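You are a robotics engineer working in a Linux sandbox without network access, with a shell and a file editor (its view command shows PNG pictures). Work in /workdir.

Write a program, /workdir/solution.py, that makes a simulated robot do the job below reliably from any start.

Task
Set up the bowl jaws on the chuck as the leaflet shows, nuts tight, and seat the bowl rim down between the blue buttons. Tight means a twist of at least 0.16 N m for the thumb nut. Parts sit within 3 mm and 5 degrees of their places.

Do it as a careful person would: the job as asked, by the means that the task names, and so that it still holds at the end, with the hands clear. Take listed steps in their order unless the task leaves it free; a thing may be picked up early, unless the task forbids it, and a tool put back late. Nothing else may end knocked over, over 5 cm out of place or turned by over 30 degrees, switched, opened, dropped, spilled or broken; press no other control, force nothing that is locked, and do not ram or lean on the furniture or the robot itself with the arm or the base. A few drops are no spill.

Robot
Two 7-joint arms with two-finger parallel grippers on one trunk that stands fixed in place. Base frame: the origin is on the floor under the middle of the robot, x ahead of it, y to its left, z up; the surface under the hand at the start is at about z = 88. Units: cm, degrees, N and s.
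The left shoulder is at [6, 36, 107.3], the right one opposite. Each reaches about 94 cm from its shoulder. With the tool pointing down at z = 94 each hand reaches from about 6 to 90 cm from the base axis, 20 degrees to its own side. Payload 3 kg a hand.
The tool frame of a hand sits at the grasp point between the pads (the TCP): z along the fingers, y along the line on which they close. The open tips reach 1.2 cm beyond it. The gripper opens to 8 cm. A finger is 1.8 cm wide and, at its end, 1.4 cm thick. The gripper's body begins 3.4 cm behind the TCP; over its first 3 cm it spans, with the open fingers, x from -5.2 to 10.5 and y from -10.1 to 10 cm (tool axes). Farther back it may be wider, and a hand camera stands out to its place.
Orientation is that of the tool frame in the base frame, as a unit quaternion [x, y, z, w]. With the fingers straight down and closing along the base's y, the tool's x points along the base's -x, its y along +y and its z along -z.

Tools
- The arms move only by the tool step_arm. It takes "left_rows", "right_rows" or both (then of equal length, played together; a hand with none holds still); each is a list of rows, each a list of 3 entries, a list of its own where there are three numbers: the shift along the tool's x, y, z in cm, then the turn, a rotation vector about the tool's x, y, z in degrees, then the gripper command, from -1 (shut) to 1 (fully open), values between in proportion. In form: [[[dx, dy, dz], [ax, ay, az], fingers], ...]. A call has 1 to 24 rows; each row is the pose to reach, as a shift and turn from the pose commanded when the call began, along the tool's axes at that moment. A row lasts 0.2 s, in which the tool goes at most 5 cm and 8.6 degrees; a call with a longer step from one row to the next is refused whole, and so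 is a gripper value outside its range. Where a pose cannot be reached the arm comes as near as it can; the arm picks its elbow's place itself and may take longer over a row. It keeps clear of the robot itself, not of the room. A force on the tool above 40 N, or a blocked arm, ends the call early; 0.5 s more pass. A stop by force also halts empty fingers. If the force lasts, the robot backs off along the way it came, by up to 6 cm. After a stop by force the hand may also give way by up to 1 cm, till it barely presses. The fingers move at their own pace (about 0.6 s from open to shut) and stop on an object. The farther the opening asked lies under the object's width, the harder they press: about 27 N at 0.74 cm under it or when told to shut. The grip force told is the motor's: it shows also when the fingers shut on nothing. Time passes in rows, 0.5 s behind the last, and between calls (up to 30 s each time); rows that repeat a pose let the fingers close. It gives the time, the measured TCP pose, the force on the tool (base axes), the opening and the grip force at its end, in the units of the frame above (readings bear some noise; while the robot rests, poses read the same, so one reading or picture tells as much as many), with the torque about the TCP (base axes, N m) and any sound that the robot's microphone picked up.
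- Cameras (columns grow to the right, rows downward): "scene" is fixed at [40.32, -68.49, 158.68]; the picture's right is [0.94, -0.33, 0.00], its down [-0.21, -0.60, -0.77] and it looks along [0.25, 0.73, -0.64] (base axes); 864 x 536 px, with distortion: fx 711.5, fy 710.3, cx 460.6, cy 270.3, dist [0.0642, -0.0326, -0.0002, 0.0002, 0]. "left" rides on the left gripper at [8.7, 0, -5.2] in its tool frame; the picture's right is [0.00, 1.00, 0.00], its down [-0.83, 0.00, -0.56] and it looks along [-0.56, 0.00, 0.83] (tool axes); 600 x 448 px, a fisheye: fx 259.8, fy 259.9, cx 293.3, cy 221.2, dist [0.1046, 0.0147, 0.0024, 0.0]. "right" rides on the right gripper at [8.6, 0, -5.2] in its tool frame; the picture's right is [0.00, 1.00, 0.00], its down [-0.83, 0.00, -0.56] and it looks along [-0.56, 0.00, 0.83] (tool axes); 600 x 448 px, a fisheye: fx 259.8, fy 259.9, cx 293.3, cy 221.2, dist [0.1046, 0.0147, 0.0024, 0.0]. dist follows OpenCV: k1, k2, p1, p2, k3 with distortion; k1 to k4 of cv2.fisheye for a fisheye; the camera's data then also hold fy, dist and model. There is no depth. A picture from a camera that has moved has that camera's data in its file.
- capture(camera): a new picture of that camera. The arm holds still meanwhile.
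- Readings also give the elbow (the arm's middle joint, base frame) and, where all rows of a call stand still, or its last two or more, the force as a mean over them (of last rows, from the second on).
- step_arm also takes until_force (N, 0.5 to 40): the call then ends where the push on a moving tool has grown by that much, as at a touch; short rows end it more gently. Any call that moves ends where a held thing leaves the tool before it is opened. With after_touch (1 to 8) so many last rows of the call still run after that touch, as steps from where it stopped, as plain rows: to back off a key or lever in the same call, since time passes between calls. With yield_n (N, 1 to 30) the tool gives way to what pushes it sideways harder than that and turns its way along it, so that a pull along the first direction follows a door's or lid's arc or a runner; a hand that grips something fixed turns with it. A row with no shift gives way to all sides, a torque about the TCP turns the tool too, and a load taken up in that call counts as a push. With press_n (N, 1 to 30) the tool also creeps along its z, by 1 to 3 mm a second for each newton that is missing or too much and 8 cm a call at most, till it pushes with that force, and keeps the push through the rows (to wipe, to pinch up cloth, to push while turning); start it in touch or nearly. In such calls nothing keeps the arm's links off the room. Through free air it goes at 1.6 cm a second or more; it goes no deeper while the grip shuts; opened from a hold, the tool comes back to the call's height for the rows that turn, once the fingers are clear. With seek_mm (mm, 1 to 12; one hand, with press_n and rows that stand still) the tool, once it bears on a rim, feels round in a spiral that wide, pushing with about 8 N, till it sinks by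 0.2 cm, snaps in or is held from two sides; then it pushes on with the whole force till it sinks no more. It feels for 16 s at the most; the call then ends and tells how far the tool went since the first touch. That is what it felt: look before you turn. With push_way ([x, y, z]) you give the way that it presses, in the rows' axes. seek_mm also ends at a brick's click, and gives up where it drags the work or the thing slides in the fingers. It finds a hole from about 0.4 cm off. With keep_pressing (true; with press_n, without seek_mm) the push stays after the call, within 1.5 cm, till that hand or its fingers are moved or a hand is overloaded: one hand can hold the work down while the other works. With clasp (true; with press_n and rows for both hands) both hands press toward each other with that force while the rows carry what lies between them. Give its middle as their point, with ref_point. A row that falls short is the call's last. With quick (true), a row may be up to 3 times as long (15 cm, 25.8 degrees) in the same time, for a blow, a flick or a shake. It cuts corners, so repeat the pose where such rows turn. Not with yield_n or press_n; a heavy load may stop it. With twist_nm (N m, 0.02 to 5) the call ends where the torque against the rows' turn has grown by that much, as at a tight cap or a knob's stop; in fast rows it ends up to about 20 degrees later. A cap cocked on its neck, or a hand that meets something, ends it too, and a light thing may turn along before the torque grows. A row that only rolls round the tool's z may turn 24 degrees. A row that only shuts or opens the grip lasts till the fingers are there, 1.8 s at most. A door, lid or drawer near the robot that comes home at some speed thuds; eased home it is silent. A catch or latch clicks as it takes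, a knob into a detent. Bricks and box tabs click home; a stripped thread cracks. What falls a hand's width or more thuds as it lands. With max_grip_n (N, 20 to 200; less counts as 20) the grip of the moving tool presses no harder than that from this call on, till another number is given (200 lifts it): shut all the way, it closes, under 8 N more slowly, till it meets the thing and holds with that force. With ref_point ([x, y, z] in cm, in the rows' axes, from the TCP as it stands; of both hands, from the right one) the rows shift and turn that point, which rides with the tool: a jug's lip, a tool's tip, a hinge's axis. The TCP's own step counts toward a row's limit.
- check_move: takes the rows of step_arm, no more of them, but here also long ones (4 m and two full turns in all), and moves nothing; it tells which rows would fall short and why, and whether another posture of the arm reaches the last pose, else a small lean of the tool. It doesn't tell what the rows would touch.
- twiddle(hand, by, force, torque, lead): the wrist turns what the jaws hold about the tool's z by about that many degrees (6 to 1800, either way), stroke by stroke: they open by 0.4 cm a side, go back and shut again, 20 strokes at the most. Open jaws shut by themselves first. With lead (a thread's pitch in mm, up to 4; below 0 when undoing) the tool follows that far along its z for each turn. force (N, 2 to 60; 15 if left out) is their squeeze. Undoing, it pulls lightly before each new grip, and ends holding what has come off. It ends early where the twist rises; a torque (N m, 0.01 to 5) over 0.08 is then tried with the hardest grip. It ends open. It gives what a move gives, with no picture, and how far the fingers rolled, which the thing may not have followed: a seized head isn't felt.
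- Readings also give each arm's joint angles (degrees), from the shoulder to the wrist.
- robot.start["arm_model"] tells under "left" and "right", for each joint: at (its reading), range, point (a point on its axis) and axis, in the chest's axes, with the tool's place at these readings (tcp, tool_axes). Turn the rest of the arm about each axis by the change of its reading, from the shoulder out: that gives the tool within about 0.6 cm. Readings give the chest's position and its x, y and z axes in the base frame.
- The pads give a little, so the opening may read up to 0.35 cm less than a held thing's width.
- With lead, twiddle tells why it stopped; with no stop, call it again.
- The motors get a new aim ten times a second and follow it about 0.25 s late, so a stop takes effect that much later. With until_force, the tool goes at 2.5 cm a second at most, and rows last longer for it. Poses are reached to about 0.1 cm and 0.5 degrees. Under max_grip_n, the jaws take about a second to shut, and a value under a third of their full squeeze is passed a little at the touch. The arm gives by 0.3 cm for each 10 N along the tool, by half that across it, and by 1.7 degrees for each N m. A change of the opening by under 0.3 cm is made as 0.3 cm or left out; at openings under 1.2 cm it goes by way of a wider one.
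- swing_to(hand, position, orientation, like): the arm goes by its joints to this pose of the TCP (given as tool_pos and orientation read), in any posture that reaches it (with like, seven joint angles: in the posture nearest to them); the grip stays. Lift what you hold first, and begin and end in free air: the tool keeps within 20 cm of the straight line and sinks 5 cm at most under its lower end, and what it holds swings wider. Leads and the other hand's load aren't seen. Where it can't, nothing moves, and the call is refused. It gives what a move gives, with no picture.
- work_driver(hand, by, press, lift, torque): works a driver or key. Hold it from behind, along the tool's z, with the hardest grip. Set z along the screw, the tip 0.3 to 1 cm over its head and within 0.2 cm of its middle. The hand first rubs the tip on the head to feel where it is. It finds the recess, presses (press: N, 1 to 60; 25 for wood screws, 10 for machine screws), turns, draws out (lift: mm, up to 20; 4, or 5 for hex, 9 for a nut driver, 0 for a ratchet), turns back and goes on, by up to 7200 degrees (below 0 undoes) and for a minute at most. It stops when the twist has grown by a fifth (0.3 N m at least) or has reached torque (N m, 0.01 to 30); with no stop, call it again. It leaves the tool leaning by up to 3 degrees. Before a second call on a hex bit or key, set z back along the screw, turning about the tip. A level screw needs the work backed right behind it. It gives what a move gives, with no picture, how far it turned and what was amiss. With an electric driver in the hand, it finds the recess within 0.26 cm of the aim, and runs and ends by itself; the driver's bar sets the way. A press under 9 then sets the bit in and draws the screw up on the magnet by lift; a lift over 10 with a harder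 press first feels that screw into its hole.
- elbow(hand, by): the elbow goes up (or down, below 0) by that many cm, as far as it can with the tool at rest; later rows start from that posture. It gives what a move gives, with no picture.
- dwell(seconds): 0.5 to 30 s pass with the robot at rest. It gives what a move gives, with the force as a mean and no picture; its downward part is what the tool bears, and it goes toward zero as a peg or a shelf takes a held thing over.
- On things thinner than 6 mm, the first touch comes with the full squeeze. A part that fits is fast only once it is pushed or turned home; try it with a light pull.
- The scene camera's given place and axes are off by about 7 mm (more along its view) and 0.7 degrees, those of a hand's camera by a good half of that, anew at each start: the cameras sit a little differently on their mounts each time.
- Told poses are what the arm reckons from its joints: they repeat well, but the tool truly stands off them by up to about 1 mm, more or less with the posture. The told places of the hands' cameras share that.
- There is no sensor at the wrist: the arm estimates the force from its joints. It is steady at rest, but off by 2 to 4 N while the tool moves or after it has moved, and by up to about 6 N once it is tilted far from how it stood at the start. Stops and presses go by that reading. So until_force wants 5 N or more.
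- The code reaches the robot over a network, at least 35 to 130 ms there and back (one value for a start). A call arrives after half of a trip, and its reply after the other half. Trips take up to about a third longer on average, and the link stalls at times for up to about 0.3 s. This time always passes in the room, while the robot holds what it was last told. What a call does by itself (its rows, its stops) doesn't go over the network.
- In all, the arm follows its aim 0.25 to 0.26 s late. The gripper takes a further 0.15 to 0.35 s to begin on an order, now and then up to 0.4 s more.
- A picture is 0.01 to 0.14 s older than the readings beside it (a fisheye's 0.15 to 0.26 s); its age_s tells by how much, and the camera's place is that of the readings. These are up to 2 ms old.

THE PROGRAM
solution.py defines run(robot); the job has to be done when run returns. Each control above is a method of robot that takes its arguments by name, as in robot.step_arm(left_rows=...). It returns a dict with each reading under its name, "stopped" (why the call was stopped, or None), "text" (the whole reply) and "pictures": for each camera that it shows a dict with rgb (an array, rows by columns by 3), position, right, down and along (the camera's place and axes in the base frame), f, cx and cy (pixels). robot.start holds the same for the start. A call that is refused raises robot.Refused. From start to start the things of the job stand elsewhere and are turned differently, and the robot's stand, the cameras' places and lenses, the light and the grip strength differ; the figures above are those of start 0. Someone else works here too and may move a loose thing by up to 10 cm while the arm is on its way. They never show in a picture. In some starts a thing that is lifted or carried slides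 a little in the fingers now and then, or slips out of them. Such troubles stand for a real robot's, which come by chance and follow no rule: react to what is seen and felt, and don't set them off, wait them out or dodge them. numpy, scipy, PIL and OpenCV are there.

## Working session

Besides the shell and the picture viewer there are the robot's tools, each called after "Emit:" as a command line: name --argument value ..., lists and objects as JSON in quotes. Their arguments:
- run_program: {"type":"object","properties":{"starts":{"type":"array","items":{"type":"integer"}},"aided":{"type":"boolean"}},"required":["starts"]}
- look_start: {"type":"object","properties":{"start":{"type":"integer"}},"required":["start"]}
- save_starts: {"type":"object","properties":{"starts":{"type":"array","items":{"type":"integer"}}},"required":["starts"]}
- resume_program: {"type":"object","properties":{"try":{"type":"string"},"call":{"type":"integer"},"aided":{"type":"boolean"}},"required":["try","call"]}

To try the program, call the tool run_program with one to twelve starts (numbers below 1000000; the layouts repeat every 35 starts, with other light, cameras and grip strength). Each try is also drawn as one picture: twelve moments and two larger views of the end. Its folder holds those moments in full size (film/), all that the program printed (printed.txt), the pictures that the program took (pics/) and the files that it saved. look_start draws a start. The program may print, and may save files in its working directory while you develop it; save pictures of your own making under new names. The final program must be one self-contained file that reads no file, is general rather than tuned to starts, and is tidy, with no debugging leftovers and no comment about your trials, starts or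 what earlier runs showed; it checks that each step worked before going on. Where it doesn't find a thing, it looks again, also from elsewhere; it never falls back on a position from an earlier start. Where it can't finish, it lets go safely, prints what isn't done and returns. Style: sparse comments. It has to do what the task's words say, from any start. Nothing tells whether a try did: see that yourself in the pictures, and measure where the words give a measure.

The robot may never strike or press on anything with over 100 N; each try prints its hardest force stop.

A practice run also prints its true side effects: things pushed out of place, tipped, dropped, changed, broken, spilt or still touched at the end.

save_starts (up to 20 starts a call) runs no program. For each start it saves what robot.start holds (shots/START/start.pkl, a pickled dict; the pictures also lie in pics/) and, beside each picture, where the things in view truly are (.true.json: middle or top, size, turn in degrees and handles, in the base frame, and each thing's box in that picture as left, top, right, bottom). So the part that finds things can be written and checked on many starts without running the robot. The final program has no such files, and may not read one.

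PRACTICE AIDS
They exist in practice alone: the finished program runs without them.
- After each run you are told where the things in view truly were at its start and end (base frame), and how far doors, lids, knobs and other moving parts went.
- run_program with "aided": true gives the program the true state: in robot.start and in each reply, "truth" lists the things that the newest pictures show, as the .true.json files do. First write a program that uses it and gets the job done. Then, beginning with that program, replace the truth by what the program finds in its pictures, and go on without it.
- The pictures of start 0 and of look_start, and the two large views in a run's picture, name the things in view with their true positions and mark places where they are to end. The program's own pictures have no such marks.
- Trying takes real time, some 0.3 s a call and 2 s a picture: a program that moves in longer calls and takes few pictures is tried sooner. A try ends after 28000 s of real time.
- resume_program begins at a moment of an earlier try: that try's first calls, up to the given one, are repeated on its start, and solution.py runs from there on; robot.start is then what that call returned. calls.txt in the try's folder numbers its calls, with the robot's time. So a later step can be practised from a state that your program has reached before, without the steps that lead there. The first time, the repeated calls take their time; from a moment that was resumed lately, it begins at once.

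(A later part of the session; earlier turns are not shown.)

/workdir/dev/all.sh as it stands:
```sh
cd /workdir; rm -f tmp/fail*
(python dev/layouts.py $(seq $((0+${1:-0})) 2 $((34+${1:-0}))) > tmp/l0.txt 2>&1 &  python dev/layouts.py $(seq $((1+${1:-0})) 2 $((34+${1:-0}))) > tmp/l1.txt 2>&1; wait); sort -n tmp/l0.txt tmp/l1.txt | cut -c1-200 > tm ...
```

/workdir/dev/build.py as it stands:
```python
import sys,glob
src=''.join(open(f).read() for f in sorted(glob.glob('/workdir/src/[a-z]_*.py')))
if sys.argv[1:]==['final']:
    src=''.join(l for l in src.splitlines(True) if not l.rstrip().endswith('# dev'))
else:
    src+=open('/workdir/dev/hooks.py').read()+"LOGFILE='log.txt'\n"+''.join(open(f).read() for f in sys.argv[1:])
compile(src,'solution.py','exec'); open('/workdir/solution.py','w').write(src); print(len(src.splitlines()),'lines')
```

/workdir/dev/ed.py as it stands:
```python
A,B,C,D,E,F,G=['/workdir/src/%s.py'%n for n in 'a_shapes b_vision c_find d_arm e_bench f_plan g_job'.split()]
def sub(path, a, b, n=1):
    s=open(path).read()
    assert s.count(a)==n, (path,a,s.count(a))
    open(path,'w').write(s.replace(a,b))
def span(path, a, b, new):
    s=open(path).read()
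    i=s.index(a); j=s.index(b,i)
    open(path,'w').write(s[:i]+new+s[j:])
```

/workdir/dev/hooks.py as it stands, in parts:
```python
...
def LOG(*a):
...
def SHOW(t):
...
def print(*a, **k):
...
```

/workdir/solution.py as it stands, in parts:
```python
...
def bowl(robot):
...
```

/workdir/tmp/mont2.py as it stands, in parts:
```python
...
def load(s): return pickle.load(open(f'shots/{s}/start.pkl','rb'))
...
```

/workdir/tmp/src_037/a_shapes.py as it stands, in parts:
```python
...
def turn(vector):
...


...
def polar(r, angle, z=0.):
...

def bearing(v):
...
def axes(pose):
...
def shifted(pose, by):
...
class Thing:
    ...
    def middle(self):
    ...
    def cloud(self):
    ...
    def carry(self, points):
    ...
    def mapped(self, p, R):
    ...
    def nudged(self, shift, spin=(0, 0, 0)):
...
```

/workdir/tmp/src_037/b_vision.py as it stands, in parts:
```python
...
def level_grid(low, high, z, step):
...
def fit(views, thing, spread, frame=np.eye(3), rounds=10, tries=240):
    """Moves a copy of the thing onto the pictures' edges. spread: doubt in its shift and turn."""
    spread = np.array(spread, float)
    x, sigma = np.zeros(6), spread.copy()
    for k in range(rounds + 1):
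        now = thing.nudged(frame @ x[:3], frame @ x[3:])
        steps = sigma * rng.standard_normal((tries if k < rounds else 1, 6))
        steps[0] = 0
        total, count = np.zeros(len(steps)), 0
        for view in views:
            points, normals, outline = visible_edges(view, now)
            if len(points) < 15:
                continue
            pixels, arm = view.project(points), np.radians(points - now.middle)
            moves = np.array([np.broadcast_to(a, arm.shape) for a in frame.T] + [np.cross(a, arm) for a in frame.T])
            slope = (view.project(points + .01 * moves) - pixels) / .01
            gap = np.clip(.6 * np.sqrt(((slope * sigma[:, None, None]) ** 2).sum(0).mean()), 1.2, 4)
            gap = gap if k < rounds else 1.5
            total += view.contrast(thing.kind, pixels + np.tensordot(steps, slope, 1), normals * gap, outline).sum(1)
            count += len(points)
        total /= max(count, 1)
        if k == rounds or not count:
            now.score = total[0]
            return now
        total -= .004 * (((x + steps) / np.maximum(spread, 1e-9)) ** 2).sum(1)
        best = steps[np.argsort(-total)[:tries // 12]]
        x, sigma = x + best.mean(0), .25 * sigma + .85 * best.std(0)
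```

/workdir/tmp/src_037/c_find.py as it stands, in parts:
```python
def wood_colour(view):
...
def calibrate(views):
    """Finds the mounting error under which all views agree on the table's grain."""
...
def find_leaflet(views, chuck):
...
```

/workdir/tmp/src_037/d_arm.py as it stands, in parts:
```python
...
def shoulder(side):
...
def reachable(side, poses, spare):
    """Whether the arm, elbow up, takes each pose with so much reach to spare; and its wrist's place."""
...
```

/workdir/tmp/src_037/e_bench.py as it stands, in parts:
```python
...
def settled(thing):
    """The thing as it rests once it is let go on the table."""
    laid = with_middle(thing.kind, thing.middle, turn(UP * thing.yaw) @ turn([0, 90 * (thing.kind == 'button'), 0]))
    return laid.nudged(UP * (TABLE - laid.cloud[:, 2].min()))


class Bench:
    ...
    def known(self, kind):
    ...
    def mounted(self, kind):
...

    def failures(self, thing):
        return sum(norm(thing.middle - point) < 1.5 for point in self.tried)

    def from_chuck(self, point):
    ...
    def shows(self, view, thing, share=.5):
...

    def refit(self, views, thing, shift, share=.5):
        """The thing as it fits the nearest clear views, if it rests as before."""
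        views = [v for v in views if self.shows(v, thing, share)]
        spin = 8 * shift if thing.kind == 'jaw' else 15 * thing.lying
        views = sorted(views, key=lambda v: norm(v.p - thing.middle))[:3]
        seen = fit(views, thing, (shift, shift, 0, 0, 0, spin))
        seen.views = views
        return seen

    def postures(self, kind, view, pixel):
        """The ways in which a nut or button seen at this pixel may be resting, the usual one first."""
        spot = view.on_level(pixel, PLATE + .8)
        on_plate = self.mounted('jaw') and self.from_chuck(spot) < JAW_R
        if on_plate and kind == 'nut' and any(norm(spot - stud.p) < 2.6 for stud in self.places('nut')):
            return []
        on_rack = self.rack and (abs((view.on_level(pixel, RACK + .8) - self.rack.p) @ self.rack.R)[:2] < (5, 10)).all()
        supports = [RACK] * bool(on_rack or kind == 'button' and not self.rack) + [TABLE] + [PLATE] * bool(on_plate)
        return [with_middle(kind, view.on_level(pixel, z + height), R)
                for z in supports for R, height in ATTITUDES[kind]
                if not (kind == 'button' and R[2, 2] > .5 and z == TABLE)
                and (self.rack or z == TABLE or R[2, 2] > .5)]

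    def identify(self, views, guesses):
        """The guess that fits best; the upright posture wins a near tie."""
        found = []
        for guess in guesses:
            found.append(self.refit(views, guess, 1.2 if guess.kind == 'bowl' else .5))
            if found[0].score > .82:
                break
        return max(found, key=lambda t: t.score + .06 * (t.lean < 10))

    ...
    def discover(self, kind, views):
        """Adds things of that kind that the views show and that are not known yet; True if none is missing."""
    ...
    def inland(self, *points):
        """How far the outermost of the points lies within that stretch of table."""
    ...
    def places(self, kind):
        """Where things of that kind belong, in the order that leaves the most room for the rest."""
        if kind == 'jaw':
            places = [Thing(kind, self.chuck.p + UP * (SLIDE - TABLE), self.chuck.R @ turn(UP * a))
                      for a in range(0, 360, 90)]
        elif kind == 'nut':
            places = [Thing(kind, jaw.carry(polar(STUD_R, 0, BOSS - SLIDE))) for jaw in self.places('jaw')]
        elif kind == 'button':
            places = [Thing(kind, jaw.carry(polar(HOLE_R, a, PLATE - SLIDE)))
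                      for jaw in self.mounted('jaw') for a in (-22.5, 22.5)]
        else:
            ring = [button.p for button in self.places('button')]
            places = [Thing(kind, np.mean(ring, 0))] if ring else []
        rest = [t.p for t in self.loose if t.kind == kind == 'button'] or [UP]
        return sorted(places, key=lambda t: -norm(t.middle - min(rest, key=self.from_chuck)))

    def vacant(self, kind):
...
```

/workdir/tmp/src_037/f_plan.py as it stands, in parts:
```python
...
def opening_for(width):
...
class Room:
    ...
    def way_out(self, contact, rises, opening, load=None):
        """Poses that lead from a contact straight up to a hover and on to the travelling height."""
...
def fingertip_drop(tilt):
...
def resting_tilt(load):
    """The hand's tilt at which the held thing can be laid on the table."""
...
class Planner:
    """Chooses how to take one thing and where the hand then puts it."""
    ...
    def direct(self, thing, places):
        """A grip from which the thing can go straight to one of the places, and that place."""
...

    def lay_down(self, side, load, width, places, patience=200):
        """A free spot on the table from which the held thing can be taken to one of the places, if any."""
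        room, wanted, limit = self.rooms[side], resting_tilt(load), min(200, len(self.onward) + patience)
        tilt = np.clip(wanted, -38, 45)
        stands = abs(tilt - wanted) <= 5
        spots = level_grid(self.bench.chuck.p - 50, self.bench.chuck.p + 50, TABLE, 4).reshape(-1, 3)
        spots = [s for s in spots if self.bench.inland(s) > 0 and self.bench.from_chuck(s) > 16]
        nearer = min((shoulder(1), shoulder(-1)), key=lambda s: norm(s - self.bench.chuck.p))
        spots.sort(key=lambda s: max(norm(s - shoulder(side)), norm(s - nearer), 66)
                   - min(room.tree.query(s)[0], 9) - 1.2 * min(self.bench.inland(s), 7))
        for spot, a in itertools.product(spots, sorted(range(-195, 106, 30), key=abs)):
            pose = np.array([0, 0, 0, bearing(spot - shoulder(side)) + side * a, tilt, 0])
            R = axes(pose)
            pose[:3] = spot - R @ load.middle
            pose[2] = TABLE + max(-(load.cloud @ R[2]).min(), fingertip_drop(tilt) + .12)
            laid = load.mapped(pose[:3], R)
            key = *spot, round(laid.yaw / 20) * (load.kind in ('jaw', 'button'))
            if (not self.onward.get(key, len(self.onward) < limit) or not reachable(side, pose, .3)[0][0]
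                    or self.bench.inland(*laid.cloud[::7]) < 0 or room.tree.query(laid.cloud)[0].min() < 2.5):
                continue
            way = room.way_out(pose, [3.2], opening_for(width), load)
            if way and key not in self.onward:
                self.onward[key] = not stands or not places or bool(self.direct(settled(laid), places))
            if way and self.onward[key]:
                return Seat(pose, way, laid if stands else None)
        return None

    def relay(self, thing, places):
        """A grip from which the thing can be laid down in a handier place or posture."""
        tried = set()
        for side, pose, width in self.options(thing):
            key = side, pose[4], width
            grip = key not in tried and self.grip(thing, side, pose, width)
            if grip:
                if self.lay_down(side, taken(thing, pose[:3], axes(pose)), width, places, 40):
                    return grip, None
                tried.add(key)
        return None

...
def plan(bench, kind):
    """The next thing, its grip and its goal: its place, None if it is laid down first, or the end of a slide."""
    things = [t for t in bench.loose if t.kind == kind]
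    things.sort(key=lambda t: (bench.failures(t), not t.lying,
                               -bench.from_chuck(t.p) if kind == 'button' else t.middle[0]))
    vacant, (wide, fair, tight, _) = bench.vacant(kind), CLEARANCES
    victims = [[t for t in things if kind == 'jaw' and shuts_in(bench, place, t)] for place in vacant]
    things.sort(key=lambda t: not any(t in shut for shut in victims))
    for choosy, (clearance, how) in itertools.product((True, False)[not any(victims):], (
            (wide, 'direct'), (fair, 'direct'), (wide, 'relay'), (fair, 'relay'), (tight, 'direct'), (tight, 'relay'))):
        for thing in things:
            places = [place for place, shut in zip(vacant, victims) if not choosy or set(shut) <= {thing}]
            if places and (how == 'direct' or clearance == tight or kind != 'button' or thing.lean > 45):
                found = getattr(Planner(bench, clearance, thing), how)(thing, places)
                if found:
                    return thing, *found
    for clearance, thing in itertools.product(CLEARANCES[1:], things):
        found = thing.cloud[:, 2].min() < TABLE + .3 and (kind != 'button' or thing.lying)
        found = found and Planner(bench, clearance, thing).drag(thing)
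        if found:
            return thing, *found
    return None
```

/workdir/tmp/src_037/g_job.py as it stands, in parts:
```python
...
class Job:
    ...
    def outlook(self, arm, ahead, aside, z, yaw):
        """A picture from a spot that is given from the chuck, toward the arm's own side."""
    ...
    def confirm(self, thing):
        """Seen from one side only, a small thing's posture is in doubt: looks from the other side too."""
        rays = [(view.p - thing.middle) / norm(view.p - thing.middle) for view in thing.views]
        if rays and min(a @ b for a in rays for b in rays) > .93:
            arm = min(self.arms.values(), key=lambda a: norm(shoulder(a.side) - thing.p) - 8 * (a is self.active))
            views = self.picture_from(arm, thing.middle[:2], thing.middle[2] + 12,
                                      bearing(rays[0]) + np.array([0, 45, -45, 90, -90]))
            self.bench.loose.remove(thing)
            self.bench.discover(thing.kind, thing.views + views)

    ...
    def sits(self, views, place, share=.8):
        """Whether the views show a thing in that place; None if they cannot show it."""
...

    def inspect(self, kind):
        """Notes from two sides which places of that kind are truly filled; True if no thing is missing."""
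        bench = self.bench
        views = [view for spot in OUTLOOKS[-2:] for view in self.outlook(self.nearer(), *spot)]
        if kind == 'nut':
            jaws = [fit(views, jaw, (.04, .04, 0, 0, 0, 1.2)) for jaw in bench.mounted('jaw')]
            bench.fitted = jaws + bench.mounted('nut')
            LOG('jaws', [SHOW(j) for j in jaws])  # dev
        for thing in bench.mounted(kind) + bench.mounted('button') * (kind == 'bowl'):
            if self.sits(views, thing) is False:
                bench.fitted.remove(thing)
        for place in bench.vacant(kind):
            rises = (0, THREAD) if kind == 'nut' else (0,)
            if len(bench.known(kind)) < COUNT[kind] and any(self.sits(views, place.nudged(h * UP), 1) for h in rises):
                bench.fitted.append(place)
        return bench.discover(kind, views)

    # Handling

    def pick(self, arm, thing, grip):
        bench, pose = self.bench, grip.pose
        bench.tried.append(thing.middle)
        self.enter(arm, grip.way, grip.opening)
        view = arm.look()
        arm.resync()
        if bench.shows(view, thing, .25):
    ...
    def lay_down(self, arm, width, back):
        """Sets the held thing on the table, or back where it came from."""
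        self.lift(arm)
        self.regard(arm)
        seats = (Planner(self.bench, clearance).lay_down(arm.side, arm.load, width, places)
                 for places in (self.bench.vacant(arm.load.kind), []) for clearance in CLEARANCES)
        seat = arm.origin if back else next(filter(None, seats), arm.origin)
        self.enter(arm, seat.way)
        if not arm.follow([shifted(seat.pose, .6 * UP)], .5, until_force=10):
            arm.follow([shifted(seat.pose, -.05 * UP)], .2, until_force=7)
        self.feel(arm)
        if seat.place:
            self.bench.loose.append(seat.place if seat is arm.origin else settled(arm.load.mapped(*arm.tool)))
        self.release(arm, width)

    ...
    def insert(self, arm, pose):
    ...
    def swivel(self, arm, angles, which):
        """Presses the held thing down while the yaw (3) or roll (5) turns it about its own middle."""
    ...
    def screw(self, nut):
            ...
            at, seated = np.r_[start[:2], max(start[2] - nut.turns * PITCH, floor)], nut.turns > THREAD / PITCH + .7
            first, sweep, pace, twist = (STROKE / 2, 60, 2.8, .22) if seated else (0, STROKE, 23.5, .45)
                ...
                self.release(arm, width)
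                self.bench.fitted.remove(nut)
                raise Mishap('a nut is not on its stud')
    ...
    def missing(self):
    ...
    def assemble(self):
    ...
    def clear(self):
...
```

```bash
cd /workdir && python - <<'E'
import sys; sys.path.insert(0,'dev')
from ed import *
# bench
sub(E,'''    """The thing as it rests once it is let go on the table."""''','''    """The thing as it rests once it is let go on the table or on the jaws."""''')
sub(E,'''    return laid.nudged(UP * (TABLE - laid.cloud[:, 2].min()))''','''    return laid.nudged(UP * ((PLATE if thing.middle[2] > PLATE else TABLE) - laid.cloud[:, 2].min()))''')
sub(E,'''    def failures(self, thing):''','''    def forget(self, thing):
        (self.loose if thing in self.loose else self.fitted).remove(thing)

    def failures(self, thing):''')
span(E,'    def refit(','    def postures(','''    def refit(self, views, thing, shift, share=.5, askew=False):
        """The thing as it fits the nearest clear views, if it rests as before or else askew."""
        views = [v for v in views if self.shows(v, thing, share)]
        spin = 8 * shift if thing.kind == 'jaw' else 15 * thing.lying
        views = sorted(views, key=lambda v: norm(v.p - thing.middle))[:3]
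        seen = fit(views, thing, (shift, shift, .5 * shift * askew, 10 * askew, 10 * askew, spin))
        seen.views = views
        return seen

''')
sub(E,'''            found.append(self.refit(views, guess, 1.2 if guess.kind == 'bowl' else .5))
''','''            perched = guess.kind != 'nut' and guess.lean < 10 and guess.p[2] > SLIDE
            found.append(self.refit(views, guess, 1.2 if guess.kind == 'bowl' else .5, askew=perched))
''')
sub(E,'''            return
        for view in views:
            mask =''','''            return
        if kind == 'bowl':
            yield [place.nudged(UP) for place in self.vacant(kind)]
        for view in views:
            mask =''')
# plan
span(F,'    def lay_down(','    def relay(','''    def spots(self, side, load, stands):
        """Where a thing may be laid down, the best first. A nut is safest on the jaws, far from the table's edge."""
        bench, tree = self.bench, self.rooms[side].tree
        nearer = min((shoulder(1), shoulder(-1)), key=lambda s: norm(s - bench.chuck.p))
        spots = level_grid(bench.chuck.p - 50, bench.chuck.p + 50, TABLE, 4).reshape(-1, 3)
        spots = [s for s in spots if bench.inland(s) > 0 and bench.from_chuck(s) > 16]
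        spots.sort(key=lambda s: max(norm(s - shoulder(side)), norm(s - nearer), 66)
                   - min(tree.query(s)[0], 9) - 1.2 * min(bench.inland(s), 7))
        raised = [jaw.carry(polar(HOLE_R, 0, PLATE - SLIDE)) for jaw in bench.mounted('jaw')]
        raised = [s for s in raised if stands and load.kind == 'nut' and all(norm(t.p - s) > 4 for t in bench.loose)]
        return sorted(raised, key=lambda s: norm(s - shoulder(side))) + spots

    def lay_down(self, side, load, width, places, patience=200):
        """A free spot from which the held thing can be taken to one of the places, if any."""
        room, wanted, limit = self.rooms[side], resting_tilt(load), min(200, len(self.onward) + patience)
        tilt = np.clip(wanted, -38, 45)
        stands = abs(tilt - wanted) <= 5
        for spot, a in itertools.product(self.spots(side, load, stands), sorted(range(-195, 106, 30), key=abs)):
            pose = np.array([0, 0, 0, bearing(spot - shoulder(side)) + side * a, tilt, 0])
            R = axes(pose)
            pose[:3] = spot - R @ load.middle
            pose[2] = spot[2] + max(-(load.cloud @ R[2]).min(), fingertip_drop(tilt) + .12)
            laid = load.mapped(pose[:3], R)
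            key = *spot, round(laid.yaw / 20) * (load.kind in ('jaw', 'button'))
            if not self.onward.get(key, len(self.onward) < limit) or not reachable(side, pose, .3)[0][0]:
                continue
            if spot[2] < SLIDE and (self.bench.inland(*laid.cloud[::7]) < 0
                                    or room.tree.query(laid.cloud)[0].min() < 2.5):
                continue
            way = room.way_out(pose, [3.2], opening_for(width), load)
            if way and key not in self.onward:
                self.onward[key] = not stands or not places or bool(self.direct(settled(laid), places))
            if way and self.onward[key]:
                return Seat(pose, way, laid if stands else None)
        return None

''')
sub(F,'''    things = [t for t in bench.loose if t.kind == kind]
    things.sort(key=lambda t: (bench''','''    for bowl, clearance in itertools.product(bench.known('bowl'), CLEARANCES):
        in_the_way = kind != 'bowl' and bowl.p[2] > SLIDE and bench.failures(bowl) < 2
        found = in_the_way and Planner(bench, clearance, bowl).relay(bowl, [])
        if found:
            return bowl, *found
    things = [t for t in bench.loose if t.kind == kind]
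    things.sort(key=lambda t: (bench''')
# job
span(G,'    def inspect(','    # Handling','''    def recheck(self, kind, views):
        for thing in self.bench.mounted(kind):
            if self.sits(views, thing) is False:
                self.bench.forget(thing)

    def inspect(self, kind):
        """Notes from two sides which places of that kind are truly filled; True if no thing is missing."""
        bench = self.bench
        views = [view for spot in OUTLOOKS[-2:] for view in self.outlook(self.nearer(), *spot)]
        if kind == 'nut':
            jaws = [fit(views, jaw, (.04, .04, 0, 0, 0, 1.2)) for jaw in bench.mounted('jaw')]
            bench.fitted = jaws + bench.mounted('nut')
            LOG('jaws', [SHOW(j) for j in jaws])  # dev
        self.recheck(kind, views)
        for place in bench.vacant(kind):
            rises = (0, THREAD) if kind == 'nut' else (0,)
            if len(bench.known(kind)) < COUNT[kind] and any(self.sits(views, place.nudged(h * UP), 1) for h in rises):
                bench.fitted.append(place)
        complete = bench.discover(kind, views)
        if complete and kind == 'bowl':
            self.recheck('button', views)
        return complete

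''')
sub(G,'bench.loose.remove(thing)','bench.forget(thing)',3)
sub(G,'self.bench.fitted.remove(nut)','self.bench.forget(nut)',2)
sub(G,'''"""Sets the held thing on the table, or back where it came from."""''','''"""Sets the held thing on a free spot, or back where it came from."""''')
sub(G,'''            if kind == 'nut':
                self.swivel(arm, np.arange(24) * 7.5, 5)
            elif kind != 'button' and .25''','''            if kind == 'bowl':
                LOG('  depth', round(arm.pose[2] - pose[2], 2))  # dev
                return arm.pose[2] - pose[2] < 1.5  # with its rim between the buttons it drops home when let go
            if kind == 'nut':
                self.swivel(arm, np.arange(24) * 7.5, 5)
            elif kind == 'jaw' and .25''')
E
cat tmp/l.txt | cut -c1-150 > tmp/l_old.txt; timeout 570 sh dev/all.sh 70; python - <<'E'
for a,b in zip(open('/workdir/tmp/l_old.txt'),open('/workdir/tmp/l.txt')):
    A,B=a.split('|'),b.split('|'); print(B[0],A[2].strip(),' => ',B[2].strip(),'***' if any(k in b for k in ('!','FAIL','TOPPLE')) else '')
E
```

```text
70  R0 R0 R0> L0 R-22> L0  =>  R0 R0 R0> L0 R-22> L0 
71  R0 R0 R0 R0  =>  R0 R0 R0 R0 
72  L0 R0 R0 R0> L0  =>  L0 R0 R0 R0> L0 
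73  R0 R0 R0> L0 R0> L0  =>  R0 R0 R0> L0 R0> L0 
74  R0/-5 R0/-2 R0 R-15> R0  =>  R0/-5 R0/-2 R0 R-15> L0 
75  R0/-5 R0/-2 R0 R0  =>  R0/-5 R0/-2 R0 R0 
76  R0 R0 R0> L0/-5 R0> L0  =>  R0 R0 R0> L0/-5 R0> L0 
77  R0/-5 R0/-2 R0 R-22> L0  =>  R0/-5 R0/-2 R0 R-22> L0 
78  L0 R0 R0 R0> L0  =>  L0 R0 R0 R0> L0 
79  R0/-5 R0/-2 R0 R40>!C L0  =>  R0/-5 R0/-2 R0 R40>!C L0 ***
80  L0 R0 R0 R0> L0  =>  L0 R0 R0 R0> L0 
81  R0/-5 R0 R0 R0  =>  R0/-5 R0 R0 R0 
82  R0/-5 R0/-2 R0 R0  =>  R0/-5 R0/-2 R0 R0 
83  R0/-5 R0/-2 R0 R0  =>  R0/-5 R0/-2 R0 R0 
84  R0/-5 R0/-2 R0 R0  =>  R0/-5 R0/-2 R0 R0 
85  L-15> L0 L-15> L0 R-28> L0 R-28> L0  =>  R8> L0 R8> L0 R8> L0 R-8> L0 
86  R0 R0 R0 R-32>m L0  =>  R0 R0 R0 R-32> L0 
87  R0/-5 R0/-2 R0  =>  R0/-5 R0/-2 R0 
88  L0 R0/-4 R0/-2 R-32>m L0  =>  L0 R0/-4 R0/-2 R-32> L0 
89  L0 R0/-2 R0 R0  =>  L0 R0/-2 R0 R0 
90  R0/-5 R0/-2 R0 R-35o>mm L-8> L0  =>  R0/-5 R0/-2 R0 R-35o> L0 
91  R0 R0 R0 R0  =>  R0 R0 R0 R0 
92  R0 R0 R0 R0  =>  R0 R0 R0 R0 
93  R0 R0 R0 R-8> R0  =>  R0 R0 R0 R-8> R0 
94  R0 R0 R0 R0  =>  R0 R0 R0 R0 
95  R0/-5 R0/-2 R0 R0  =>  R0/-5 R0/-2 R0 R0 
96  R0/-5 R0/-2 R0 R0  =>  R0/-5 R0/-2 R0 R0 
97  R0/-4 R0/-2 R-28> L0 DRAG[ 94. -19.  90.  30. -35. -16.] R-28> L0  =>  R0/-4 R0/-2 R0> L0 DRAG[ 94. -19.  90.  30. -35. -16.] R-22> L0 
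98  R0 R0 R0 R0  =>  R0 R0 R0 R0 
99  R0/-5 R0/-2 R0 R-28> L0  =>  R0/-5 R0/-2 R0 R-28> L0 
100  R0/-4 R0/-2 R0> L0 R0> L0  =>  R0/-4 R0/-2 R0> L0 R0> L0 
101  R0/-5 R0/-2 R0 R-15> L0  =>  R0/-5 R0/-2 R0 R-15> L0 
102  R0 R0 R0> L0 R0> L0  =>  R0 R0 R0> L0 R0> L0 
103  R0/-5 R0/-2 R0 R0  =>  R0/-5 R0/-2 R0 R0 
104  R0 R0 R0> L0 R-15> L0  =>  R0 R0 R0> L0 R-15> L0 
```

```bash
cd /workdir && sed -n 1,8p src/c_find.py && cat > tmp/h170.py <<'E'

_seat_pose = seat_pose
def seat_pose(side, load, place, like):
    return shifted(_seat_pose(side, load, place, like), np.array([.1, .11, 0]) * (load.kind == 'bowl'))
def run(robot):
    job = Job(robot)
    chuck = Thing('chuck', (70.6, 15, 88))
    job.bench = b = Bench(chuck, Thing('leaflet', (90.5, 7, 88)))
    for k in COUNT:
        b.fitted += b.places(k)
    for t in b.mounted('nut'):
        t.tight = True
    b.rack = Thing('rack', (58.3, -3.8, 88), turn(UP * 11))
    b.ground = cv2.convexHull(np.float32([[54, 5], [57, -13], [67, -23], [77, -26], [88, -15], [91, 40], [88, 55], [58, 56]]))
    for side in (-1, 1):
        arm = job.arms[side]
        views = [v for spot in OUTLOOKS for v in job.outlook(arm, *spot)]
        arm.eye.wood = wood_colour(views[0])
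        LOG('calibration', calibrate(views), arm.eye.mount)
        for v in views:
            v.aim(arm.eye.mount, arm.eye.offset)
    b.leaflet = find_leaflet(views[:2], chuck)
    LOG(SHOW(b.leaflet))
    inspect = job.inspect
    first = {'jaw', 'nut', 'button'}
    def lazy(kind):
        if kind in first:
            first.discard(kind)
            return True
        return inspect(kind)
    job.inspect = lazy
    try:
        job.assemble()
        print('done')
    except (GiveUp, Mishap) as e:
        print('stopped', e, job.missing())
    job.clear()
E
python dev/build.py tmp/h170.py
```

```text
def wood_colour(view):
    logs, clear = view.plan(view.logs[1], level_grid((58, -25), (86, 35), TABLE, .5))
    logs = logs[clear]
    return np.median(logs - logs[:, 1:2], 0) + np.median(logs[:, 1])


1576 lines
```

Emit:
resume_program --try "037_start170" --call 719

```text
start 170: the program ran to its end; ended at 1715 s after 102 calls; force stops 1, the hardest at 44 N; side effects: none; picture: runs/040_start170/film.png
truly, at the start (base frame, cm): flat jaw middle [63.5, 51.6, 89.0], turned -84.0 degrees; flat jaw middle [62.7, 32.7, 89.0], turned -180.0 degrees; flat jaw middle [84.7, 49.6, 89.0], turned -88.0 degrees; flat jaw middle [82.4, 35.7, 89.0], turned -87.0 degrees; jaw button middle [54.6, 2.9, 90.0], turned -169.0 degrees; jaw button middle [55.6, -1.8, 90.0], turned -169.0 degrees; jaw button middle [56.5, -6.5, 90.0], turned -169.0 degrees; jaw button middle [57.5, -11.3, 90.0], turned -169.0 degrees; jaw button middle [59.3, 3.8, 90.0], turned -169.0 degrees; jaw button middle [60.3, -0.9, 90.0], turned -169.0 degrees; jaw button middle [61.2, -5.6, 90.0], turned -169.0 degrees; jaw button middle [62.2, -10.3, 90.0], turned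 -169.0 degrees; upturned cherry bowl middle [77.5, -2.5, 91.6], turned 171.0 degrees; thumb nut middle [68.1, -21.0, 88.6], turned -154.0 degrees; thumb nut middle [75.6, -17.6, 88.6], turned -144.0 degrees; thumb nut middle [76.6, -24.7, 88.6], turned 48.0 degrees
truly, at the end (base frame, cm): flat jaw middle [76.9, 15.0, 97.9], turned 1.0 degrees; flat jaw middle [70.6, 21.3, 97.9], turned 89.0 degrees; flat jaw middle [64.3, 15.0, 97.9], turned 179.0 degrees; flat jaw middle [70.6, 8.6, 97.9], turned -89.0 degrees; jaw button middle [62.6, 18.4, 98.2], turned 159.0 degrees; jaw button middle [73.9, 7.0, 98.2], turned -127.0 degrees; jaw button middle [78.6, 11.7, 98.2], turned -133.0 degrees; jaw button middle [62.6, 11.7, 98.2], turned -112.0 degrees; jaw button middle [67.3, 7.0, 98.2], turned 90.0 degrees; jaw button middle [67.3, 23.0, 98.2], turned -145.0 degrees; upturned cherry bowl middle [70.4, 15.0, 101.3], turned 153.0 degrees
truly, parts that move: top far drawer unit drawer slides from 0 (shut) to 445 (open) mm: 0 at the start, 0 to 0 on the way, 0 at the end; second far drawer unit drawer slides from 0 (shut) to 445 (open) mm: 0 at the start, 0 to 0 on the way, 0 at the end
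done
```

```bash
cd /workdir && grep -v "^ *[lr] [0-9]\|view \|unwind" runs/040_start170/log.txt | sed 's/  */ /g' | cut -c1-150 | grep -v "sits button.*lean=[0-5]\.[0-9] s=0\.[789]" | head -50
```

```text
calibration 715 [ 0.12258744 -0.13927646 0.73204606 0.03481932 -0.07951621 -0.09878757]
calibration 1240 [ 0.25749823 -0.33198045 0.36717534 -0.33535115 -0.17766818 -0.23014576]
leaflet p=[88.91 7.86 88. ] yaw=2.2 lean=0.0 s=0.42
 sits bowl p=[70.52 14.99 97.38] yaw=0.0 lean=1.0 s=0.17 [-0.06 -0.07 -0.32]
 sits bowl p=[70.5 14.85 97.63] yaw=0.0 lean=0.5 s=0.16 [-0.07 -0.16 -0.07]
 found bowl p=[78.13 -1.14 88. ] yaw=0.0 lean=0.0 s=0.50
 sits button p=[67.22 23.12 98.35] yaw=-0.0 lean=1.1 s=0.43 [-0.1 0.17 0.65]
 found button p=[67.62 23.97 97.76] yaw=-0.6 lean=11.9 s=0.95
 found button p=[67.51 23.75 97.89] yaw=-0.0 lean=5.7 s=0.82
FETCH button p=[67.51 23.75 97.89] yaw=-0.0 lean=5.7 s=0.82 1 [ 67.4 23.7 99.4 -30. 0. 0. ] to [67.31 22.95 98.62]
 before grip button p=[67.6 23.74 97.89] yaw=-0.0 lean=5.7 s=0.57 [ 0.09 -0. 0. ]
MISHAP the fingers missed a button
 found button p=[67.33 22.88 97.7 ] yaw=0.0 lean=0.9 s=0.99
 found button p=[67.29 22.89 97.69] yaw=-0.0 lean=2.1 s=0.91
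FETCH button p=[67.29 22.89 97.69] yaw=-0.0 lean=2.1 s=0.91 1 [67.3 22.9 99.2 10. 0. 0. ] to [67.31 22.95 98.62]
 before grip button p=[67.3 22.91 97.69] yaw=-0.0 lean=2.1 s=0.99 [0. 0.03 0. ]
 in hand [-0.02 -0.13 -0.08] tilt 0.0 0.97 0.97
 depth 0.53
 depth 0.04
FETCH bowl p=[78.13 -1.14 88. ] yaw=0.0 lean=0.0 s=0.50 -1 [ 78.1 -1.1 95.7 60. -15. 0. ] to [ 70.6 15. 101.3]
 before grip bowl p=[78.19 -1.18 88. ] yaw=0.0 lean=0.0 s=0.58 [ 0.06 -0.04 0. ]
 in hand [-0.02 0.01 -0. ] tilt -0.0 0.63 0.63
 depth 1.19
 sits bowl p=[70.51 14.9 97.58] yaw=-0.0 lean=0.7 s=0.61 [-0.13 -0.13 -0.12]
 sits bowl p=[70.44 14.92 97.77] yaw=-0.0 lean=0.6 s=0.62 [-0.19 -0.09 0.07]
 sits button p=[62.56 11.64 97.35] yaw=-0.0 lean=0.6 s=1.00 [-0.11 -0.07 -0.35]
```

```bash
cd /workdir && grep -n "limit" runs/040_start170/log.txt | cut -c1-220; head -3 runs/040_start170/log.txt | cut -c1-200; wc -l runs/040_start170/calls.txt; sed -n '690,722p' runs/040_start170/calls.txt | awk '{printf "%s:%s ",$1,$2}'; echo; sed -n '690,722p' runs/037_start170/calls.txt | awk '{printf "%s:%s ",$1,$2}'; ls runs/040_start170/pics | head -8; ls runs/040_start170/film
```

```text
    r 1488.0 18 [ 67.6 -15.  110.    0.    0.    0. ] {} err [ 0.03 -0.03  0.  ] [-0.2  0.2  0.3] F [-0.9, -0.1, 0.8] J [-2 19 25 91 -8 72 24] w 8.01 
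    view 0 right
    r 1490.3 8 [ 67.6 -15.   97.    0.    0.    0. ] {} err [0.02 0.01 0.01] [ 0.1 -0.1 -0.2] F [-1.2, -0.9, -0.7] J [ -3  25  25 101 -13  56  26] w 8.01 
821 runs/040_start170/calls.txt
690:1420.0 691:1422.0 692:1426.6 693:1430.8 694:1432.4 695:1432.5 696:1434.5 697:1437.5 698:1438.5 699:1439.9 700:1441.9 701:1442.0 702:1444.0 703:1447.8 704:1447.9 705:1453.0 706:1453.0 707:1453.3 708:1458.4 709:1458.5 710:1463.5 711:1463.5 712:1465.7 713:1465.8 714:1468.1 715:1473.7 716:1475.1 717:1475.2 718:1482.8 719:1483.8 720:1488.0 721:1488.1 722:1490.3 
690:1424.3 691:1426.3 692:1430.9 693:1435.5 694:1437.1 695:1437.1 696:1439.2 697:1442.2 698:1443.2 699:1444.4 700:1446.4 701:1446.5 702:1448.5 703:1452.3 704:1452.4 705:1457.4 706:1457.5 707:1457.7 708:1462.8 709:1462.9 710:1467.9 711:1468.0 712:1470.2 713:1470.3 714:1472.6 715:1478.2 716:1479.6 717:1479.7 718:1487.2 719:1488.3 787_right.json
787_right.png
789_right.json
789_right.png
791_right.json
791_right.png
795_right.json
795_right.png
00_1320s.png
01_1390s.png
02_1390s.png
03_1463s.png
04_1463s.png
05_1541s.png
06_1541s.png
07_1623s.png
08_1623s.png
09_1709s.png
10_1709s.png
11_1715s.png
```

View /workdir/runs/040_start170/film.png

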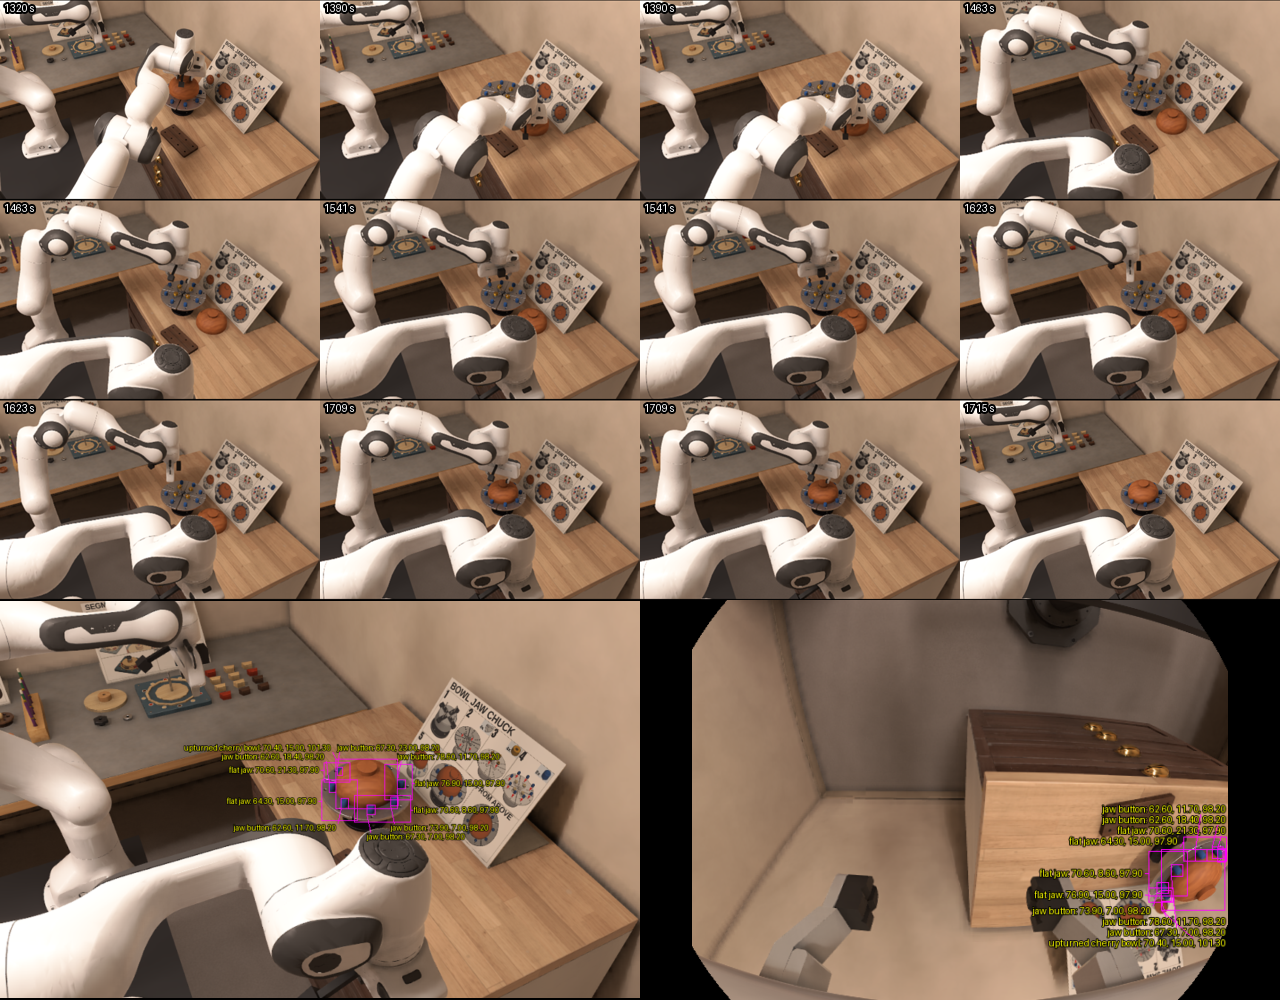

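```bash
cd /workdir && cat > tmp/hfault.py <<'E'

_insert, _sits = Job.insert, Job.sits
_state = {'perch': 0, 'flag': None}
def insert(self, arm, pose):
    if arm.load.kind == 'bowl' and not _state['perch']:
        _state['perch'] = 1
        _insert(self, arm, shifted(pose, [.7, .5, 0]))
        LOG('INJECT perch')
        return True
    return _insert(self, arm, pose)
def sits(self, views, place, share=.8):
    r = _sits(self, views, place, share)
    if place.kind == 'button' and r:
        if self.bench.mounted('bowl') and _state['flag'] is None:
            _state['flag'] = place.p
            LOG('INJECT flag')
        if self.bench.mounted('bowl') and _state['flag'] is not False and norm(place.p - _state['flag']) < 1:
            return False
        if _state['flag'] is not None and not self.bench.mounted('bowl'):
            _state['flag'] = False
    return r
Job.insert, Job.sits = insert, sits
E
python dev/build.py tmp/hfault.py
```

```text
1561 lines
```

Emit:
run_program --starts '[50,172]'

```text
start 50: the program ran to its end; ended at 2286 s after 1064 calls; force stops 0; side effects: bj button4 on the floor; picture: runs/041_start50/film.png
truly, at the start (base frame, cm): flat jaw middle [65.5, 50.6, 89.0], turned -87.0 degrees; flat jaw middle [68.4, 30.8, 89.0], turned -75.0 degrees; flat jaw middle [92.1, 51.4, 89.0], turned -91.0 degrees; flat jaw middle [94.3, 37.1, 89.0], turned -95.0 degrees; jaw button middle [63.9, 4.9, 90.0], turned 179.0 degrees; jaw button middle [63.9, 0.1, 90.0], turned 179.0 degrees; jaw button middle [63.8, -4.7, 90.0], turned 179.0 degrees; jaw button middle [63.8, -9.5, 90.0], turned 179.0 degrees; jaw button middle [68.7, 4.9, 90.0], turned 179.0 degrees; jaw button middle [68.7, 0.1, 90.0], turned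 179.0 degrees; jaw button middle [68.6, -4.7, 90.0], turned 179.0 degrees; jaw button middle [68.6, -9.5, 90.0], turned 179.0 degrees; upturned cherry bowl middle [80.6, -10.2, 91.6], turned -177.0 degrees; thumb nut middle [69.3, -17.4, 88.6], turned 81.0 degrees; thumb nut middle [66.3, -24.0, 88.6], turned 164.0 degrees; thumb nut middle [73.9, -22.3, 88.6], turned -161.0 degrees
truly, at the end (base frame, cm): flat jaw middle [81.9, 15.0, 97.9], turned 1.0 degrees; flat jaw middle [75.7, 21.3, 97.9], turned 90.0 degrees; flat jaw middle [75.6, 8.7, 97.9], turned -89.0 degrees; flat jaw middle [69.3, 15.0, 97.9], turned -180.0 degrees; jaw button middle [67.7, 11.6, 98.2], turned -130.0 degrees; jaw button middle [67.6, 18.2, 98.2], turned 128.0 degrees; jaw button middle [72.4, 23.0, 98.2], turned -144.0 degrees; jaw button middle [72.4, 6.9, 98.2], turned -144.0 degrees; jaw button middle [79.0, 7.0, 98.2], turned 135.0 degrees; jaw button middle [83.6, 11.7, 98.2], turned 33.0 degrees; upturned cherry bowl middle [75.5, 14.9, 101.3], turned -83.0 degrees
Stopped: too many tries. Not fitted: 1 x button

start 172: the program ran to its end; ended at 3367 s after 1506 calls; force stops 0; side effects: none; picture: runs/041_start172/film.png
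truly, at the start (base frame, cm): flat jaw middle [63.0, 45.7, 89.0], turned -92.0 degrees; flat jaw middle [61.4, 33.4, 89.0], turned -89.0 degrees; flat jaw middle [81.4, 44.5, 89.0], turned -80.0 degrees; flat jaw middle [85.5, 30.6, 89.0], turned -85.0 degrees; jaw button middle [55.2, -3.1, 90.0], turned 178.0 degrees; jaw button middle [55.0, -7.9, 90.0], turned 178.0 degrees; jaw button middle [54.8, -12.7, 90.0], turned 178.0 degrees; jaw button middle [54.6, -17.5, 90.0], turned 178.0 degrees; jaw button middle [60.0, -3.3, 90.0], turned 178.0 degrees; jaw button middle [59.8, -8.1, 90.0], turned 178.0 degrees; jaw button middle [59.6, -12.9, 90.0], turned 178.0 degrees; jaw button middle [59.4, -17.7, 90.0], turned 178.0 degrees; upturned cherry bowl middle [73.3, -8.7, 91.6], turned -164.0 degrees; thumb nut middle [64.4, -29.4, 88.6], turned 160.0 degrees; thumb nut middle [81.2, -21.6, 88.6], turned 160.0 degrees; thumb nut middle [79.5, -30.8, 88.6], turned -144.0 degrees
truly, at the end (base frame, cm): flat jaw middle [70.6, 16.3, 97.9], turned 90.0 degrees; flat jaw middle [76.9, 9.9, 97.9], turned 0.0 degrees; flat jaw middle [70.6, 3.6, 97.9], turned -89.0 degrees; flat jaw middle [64.3, 10.0, 97.9], turned 179.0 degrees; jaw button middle [62.6, 6.7, 98.2], turned 154.0 degrees; jaw button middle [62.6, 13.3, 98.2], turned -159.0 degrees; jaw button middle [67.3, 18.0, 98.2], turned -152.0 degrees; jaw button middle [73.9, 17.9, 98.2], turned 92.0 degrees; jaw button middle [67.3, 1.9, 98.2], turned 163.0 degrees; jaw button middle [73.9, 2.0, 98.2], turned -166.0 degrees; jaw button middle [78.6, 6.6, 98.2], turned -171.0 degrees; jaw button middle [78.6, 13.2, 98.2], turned -150.0 degrees; upturned cherry bowl middle [70.6, 9.7, 101.3], turned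 -163.0 degrees
Stopped: too many tries. Not fitted: 1 x button
```

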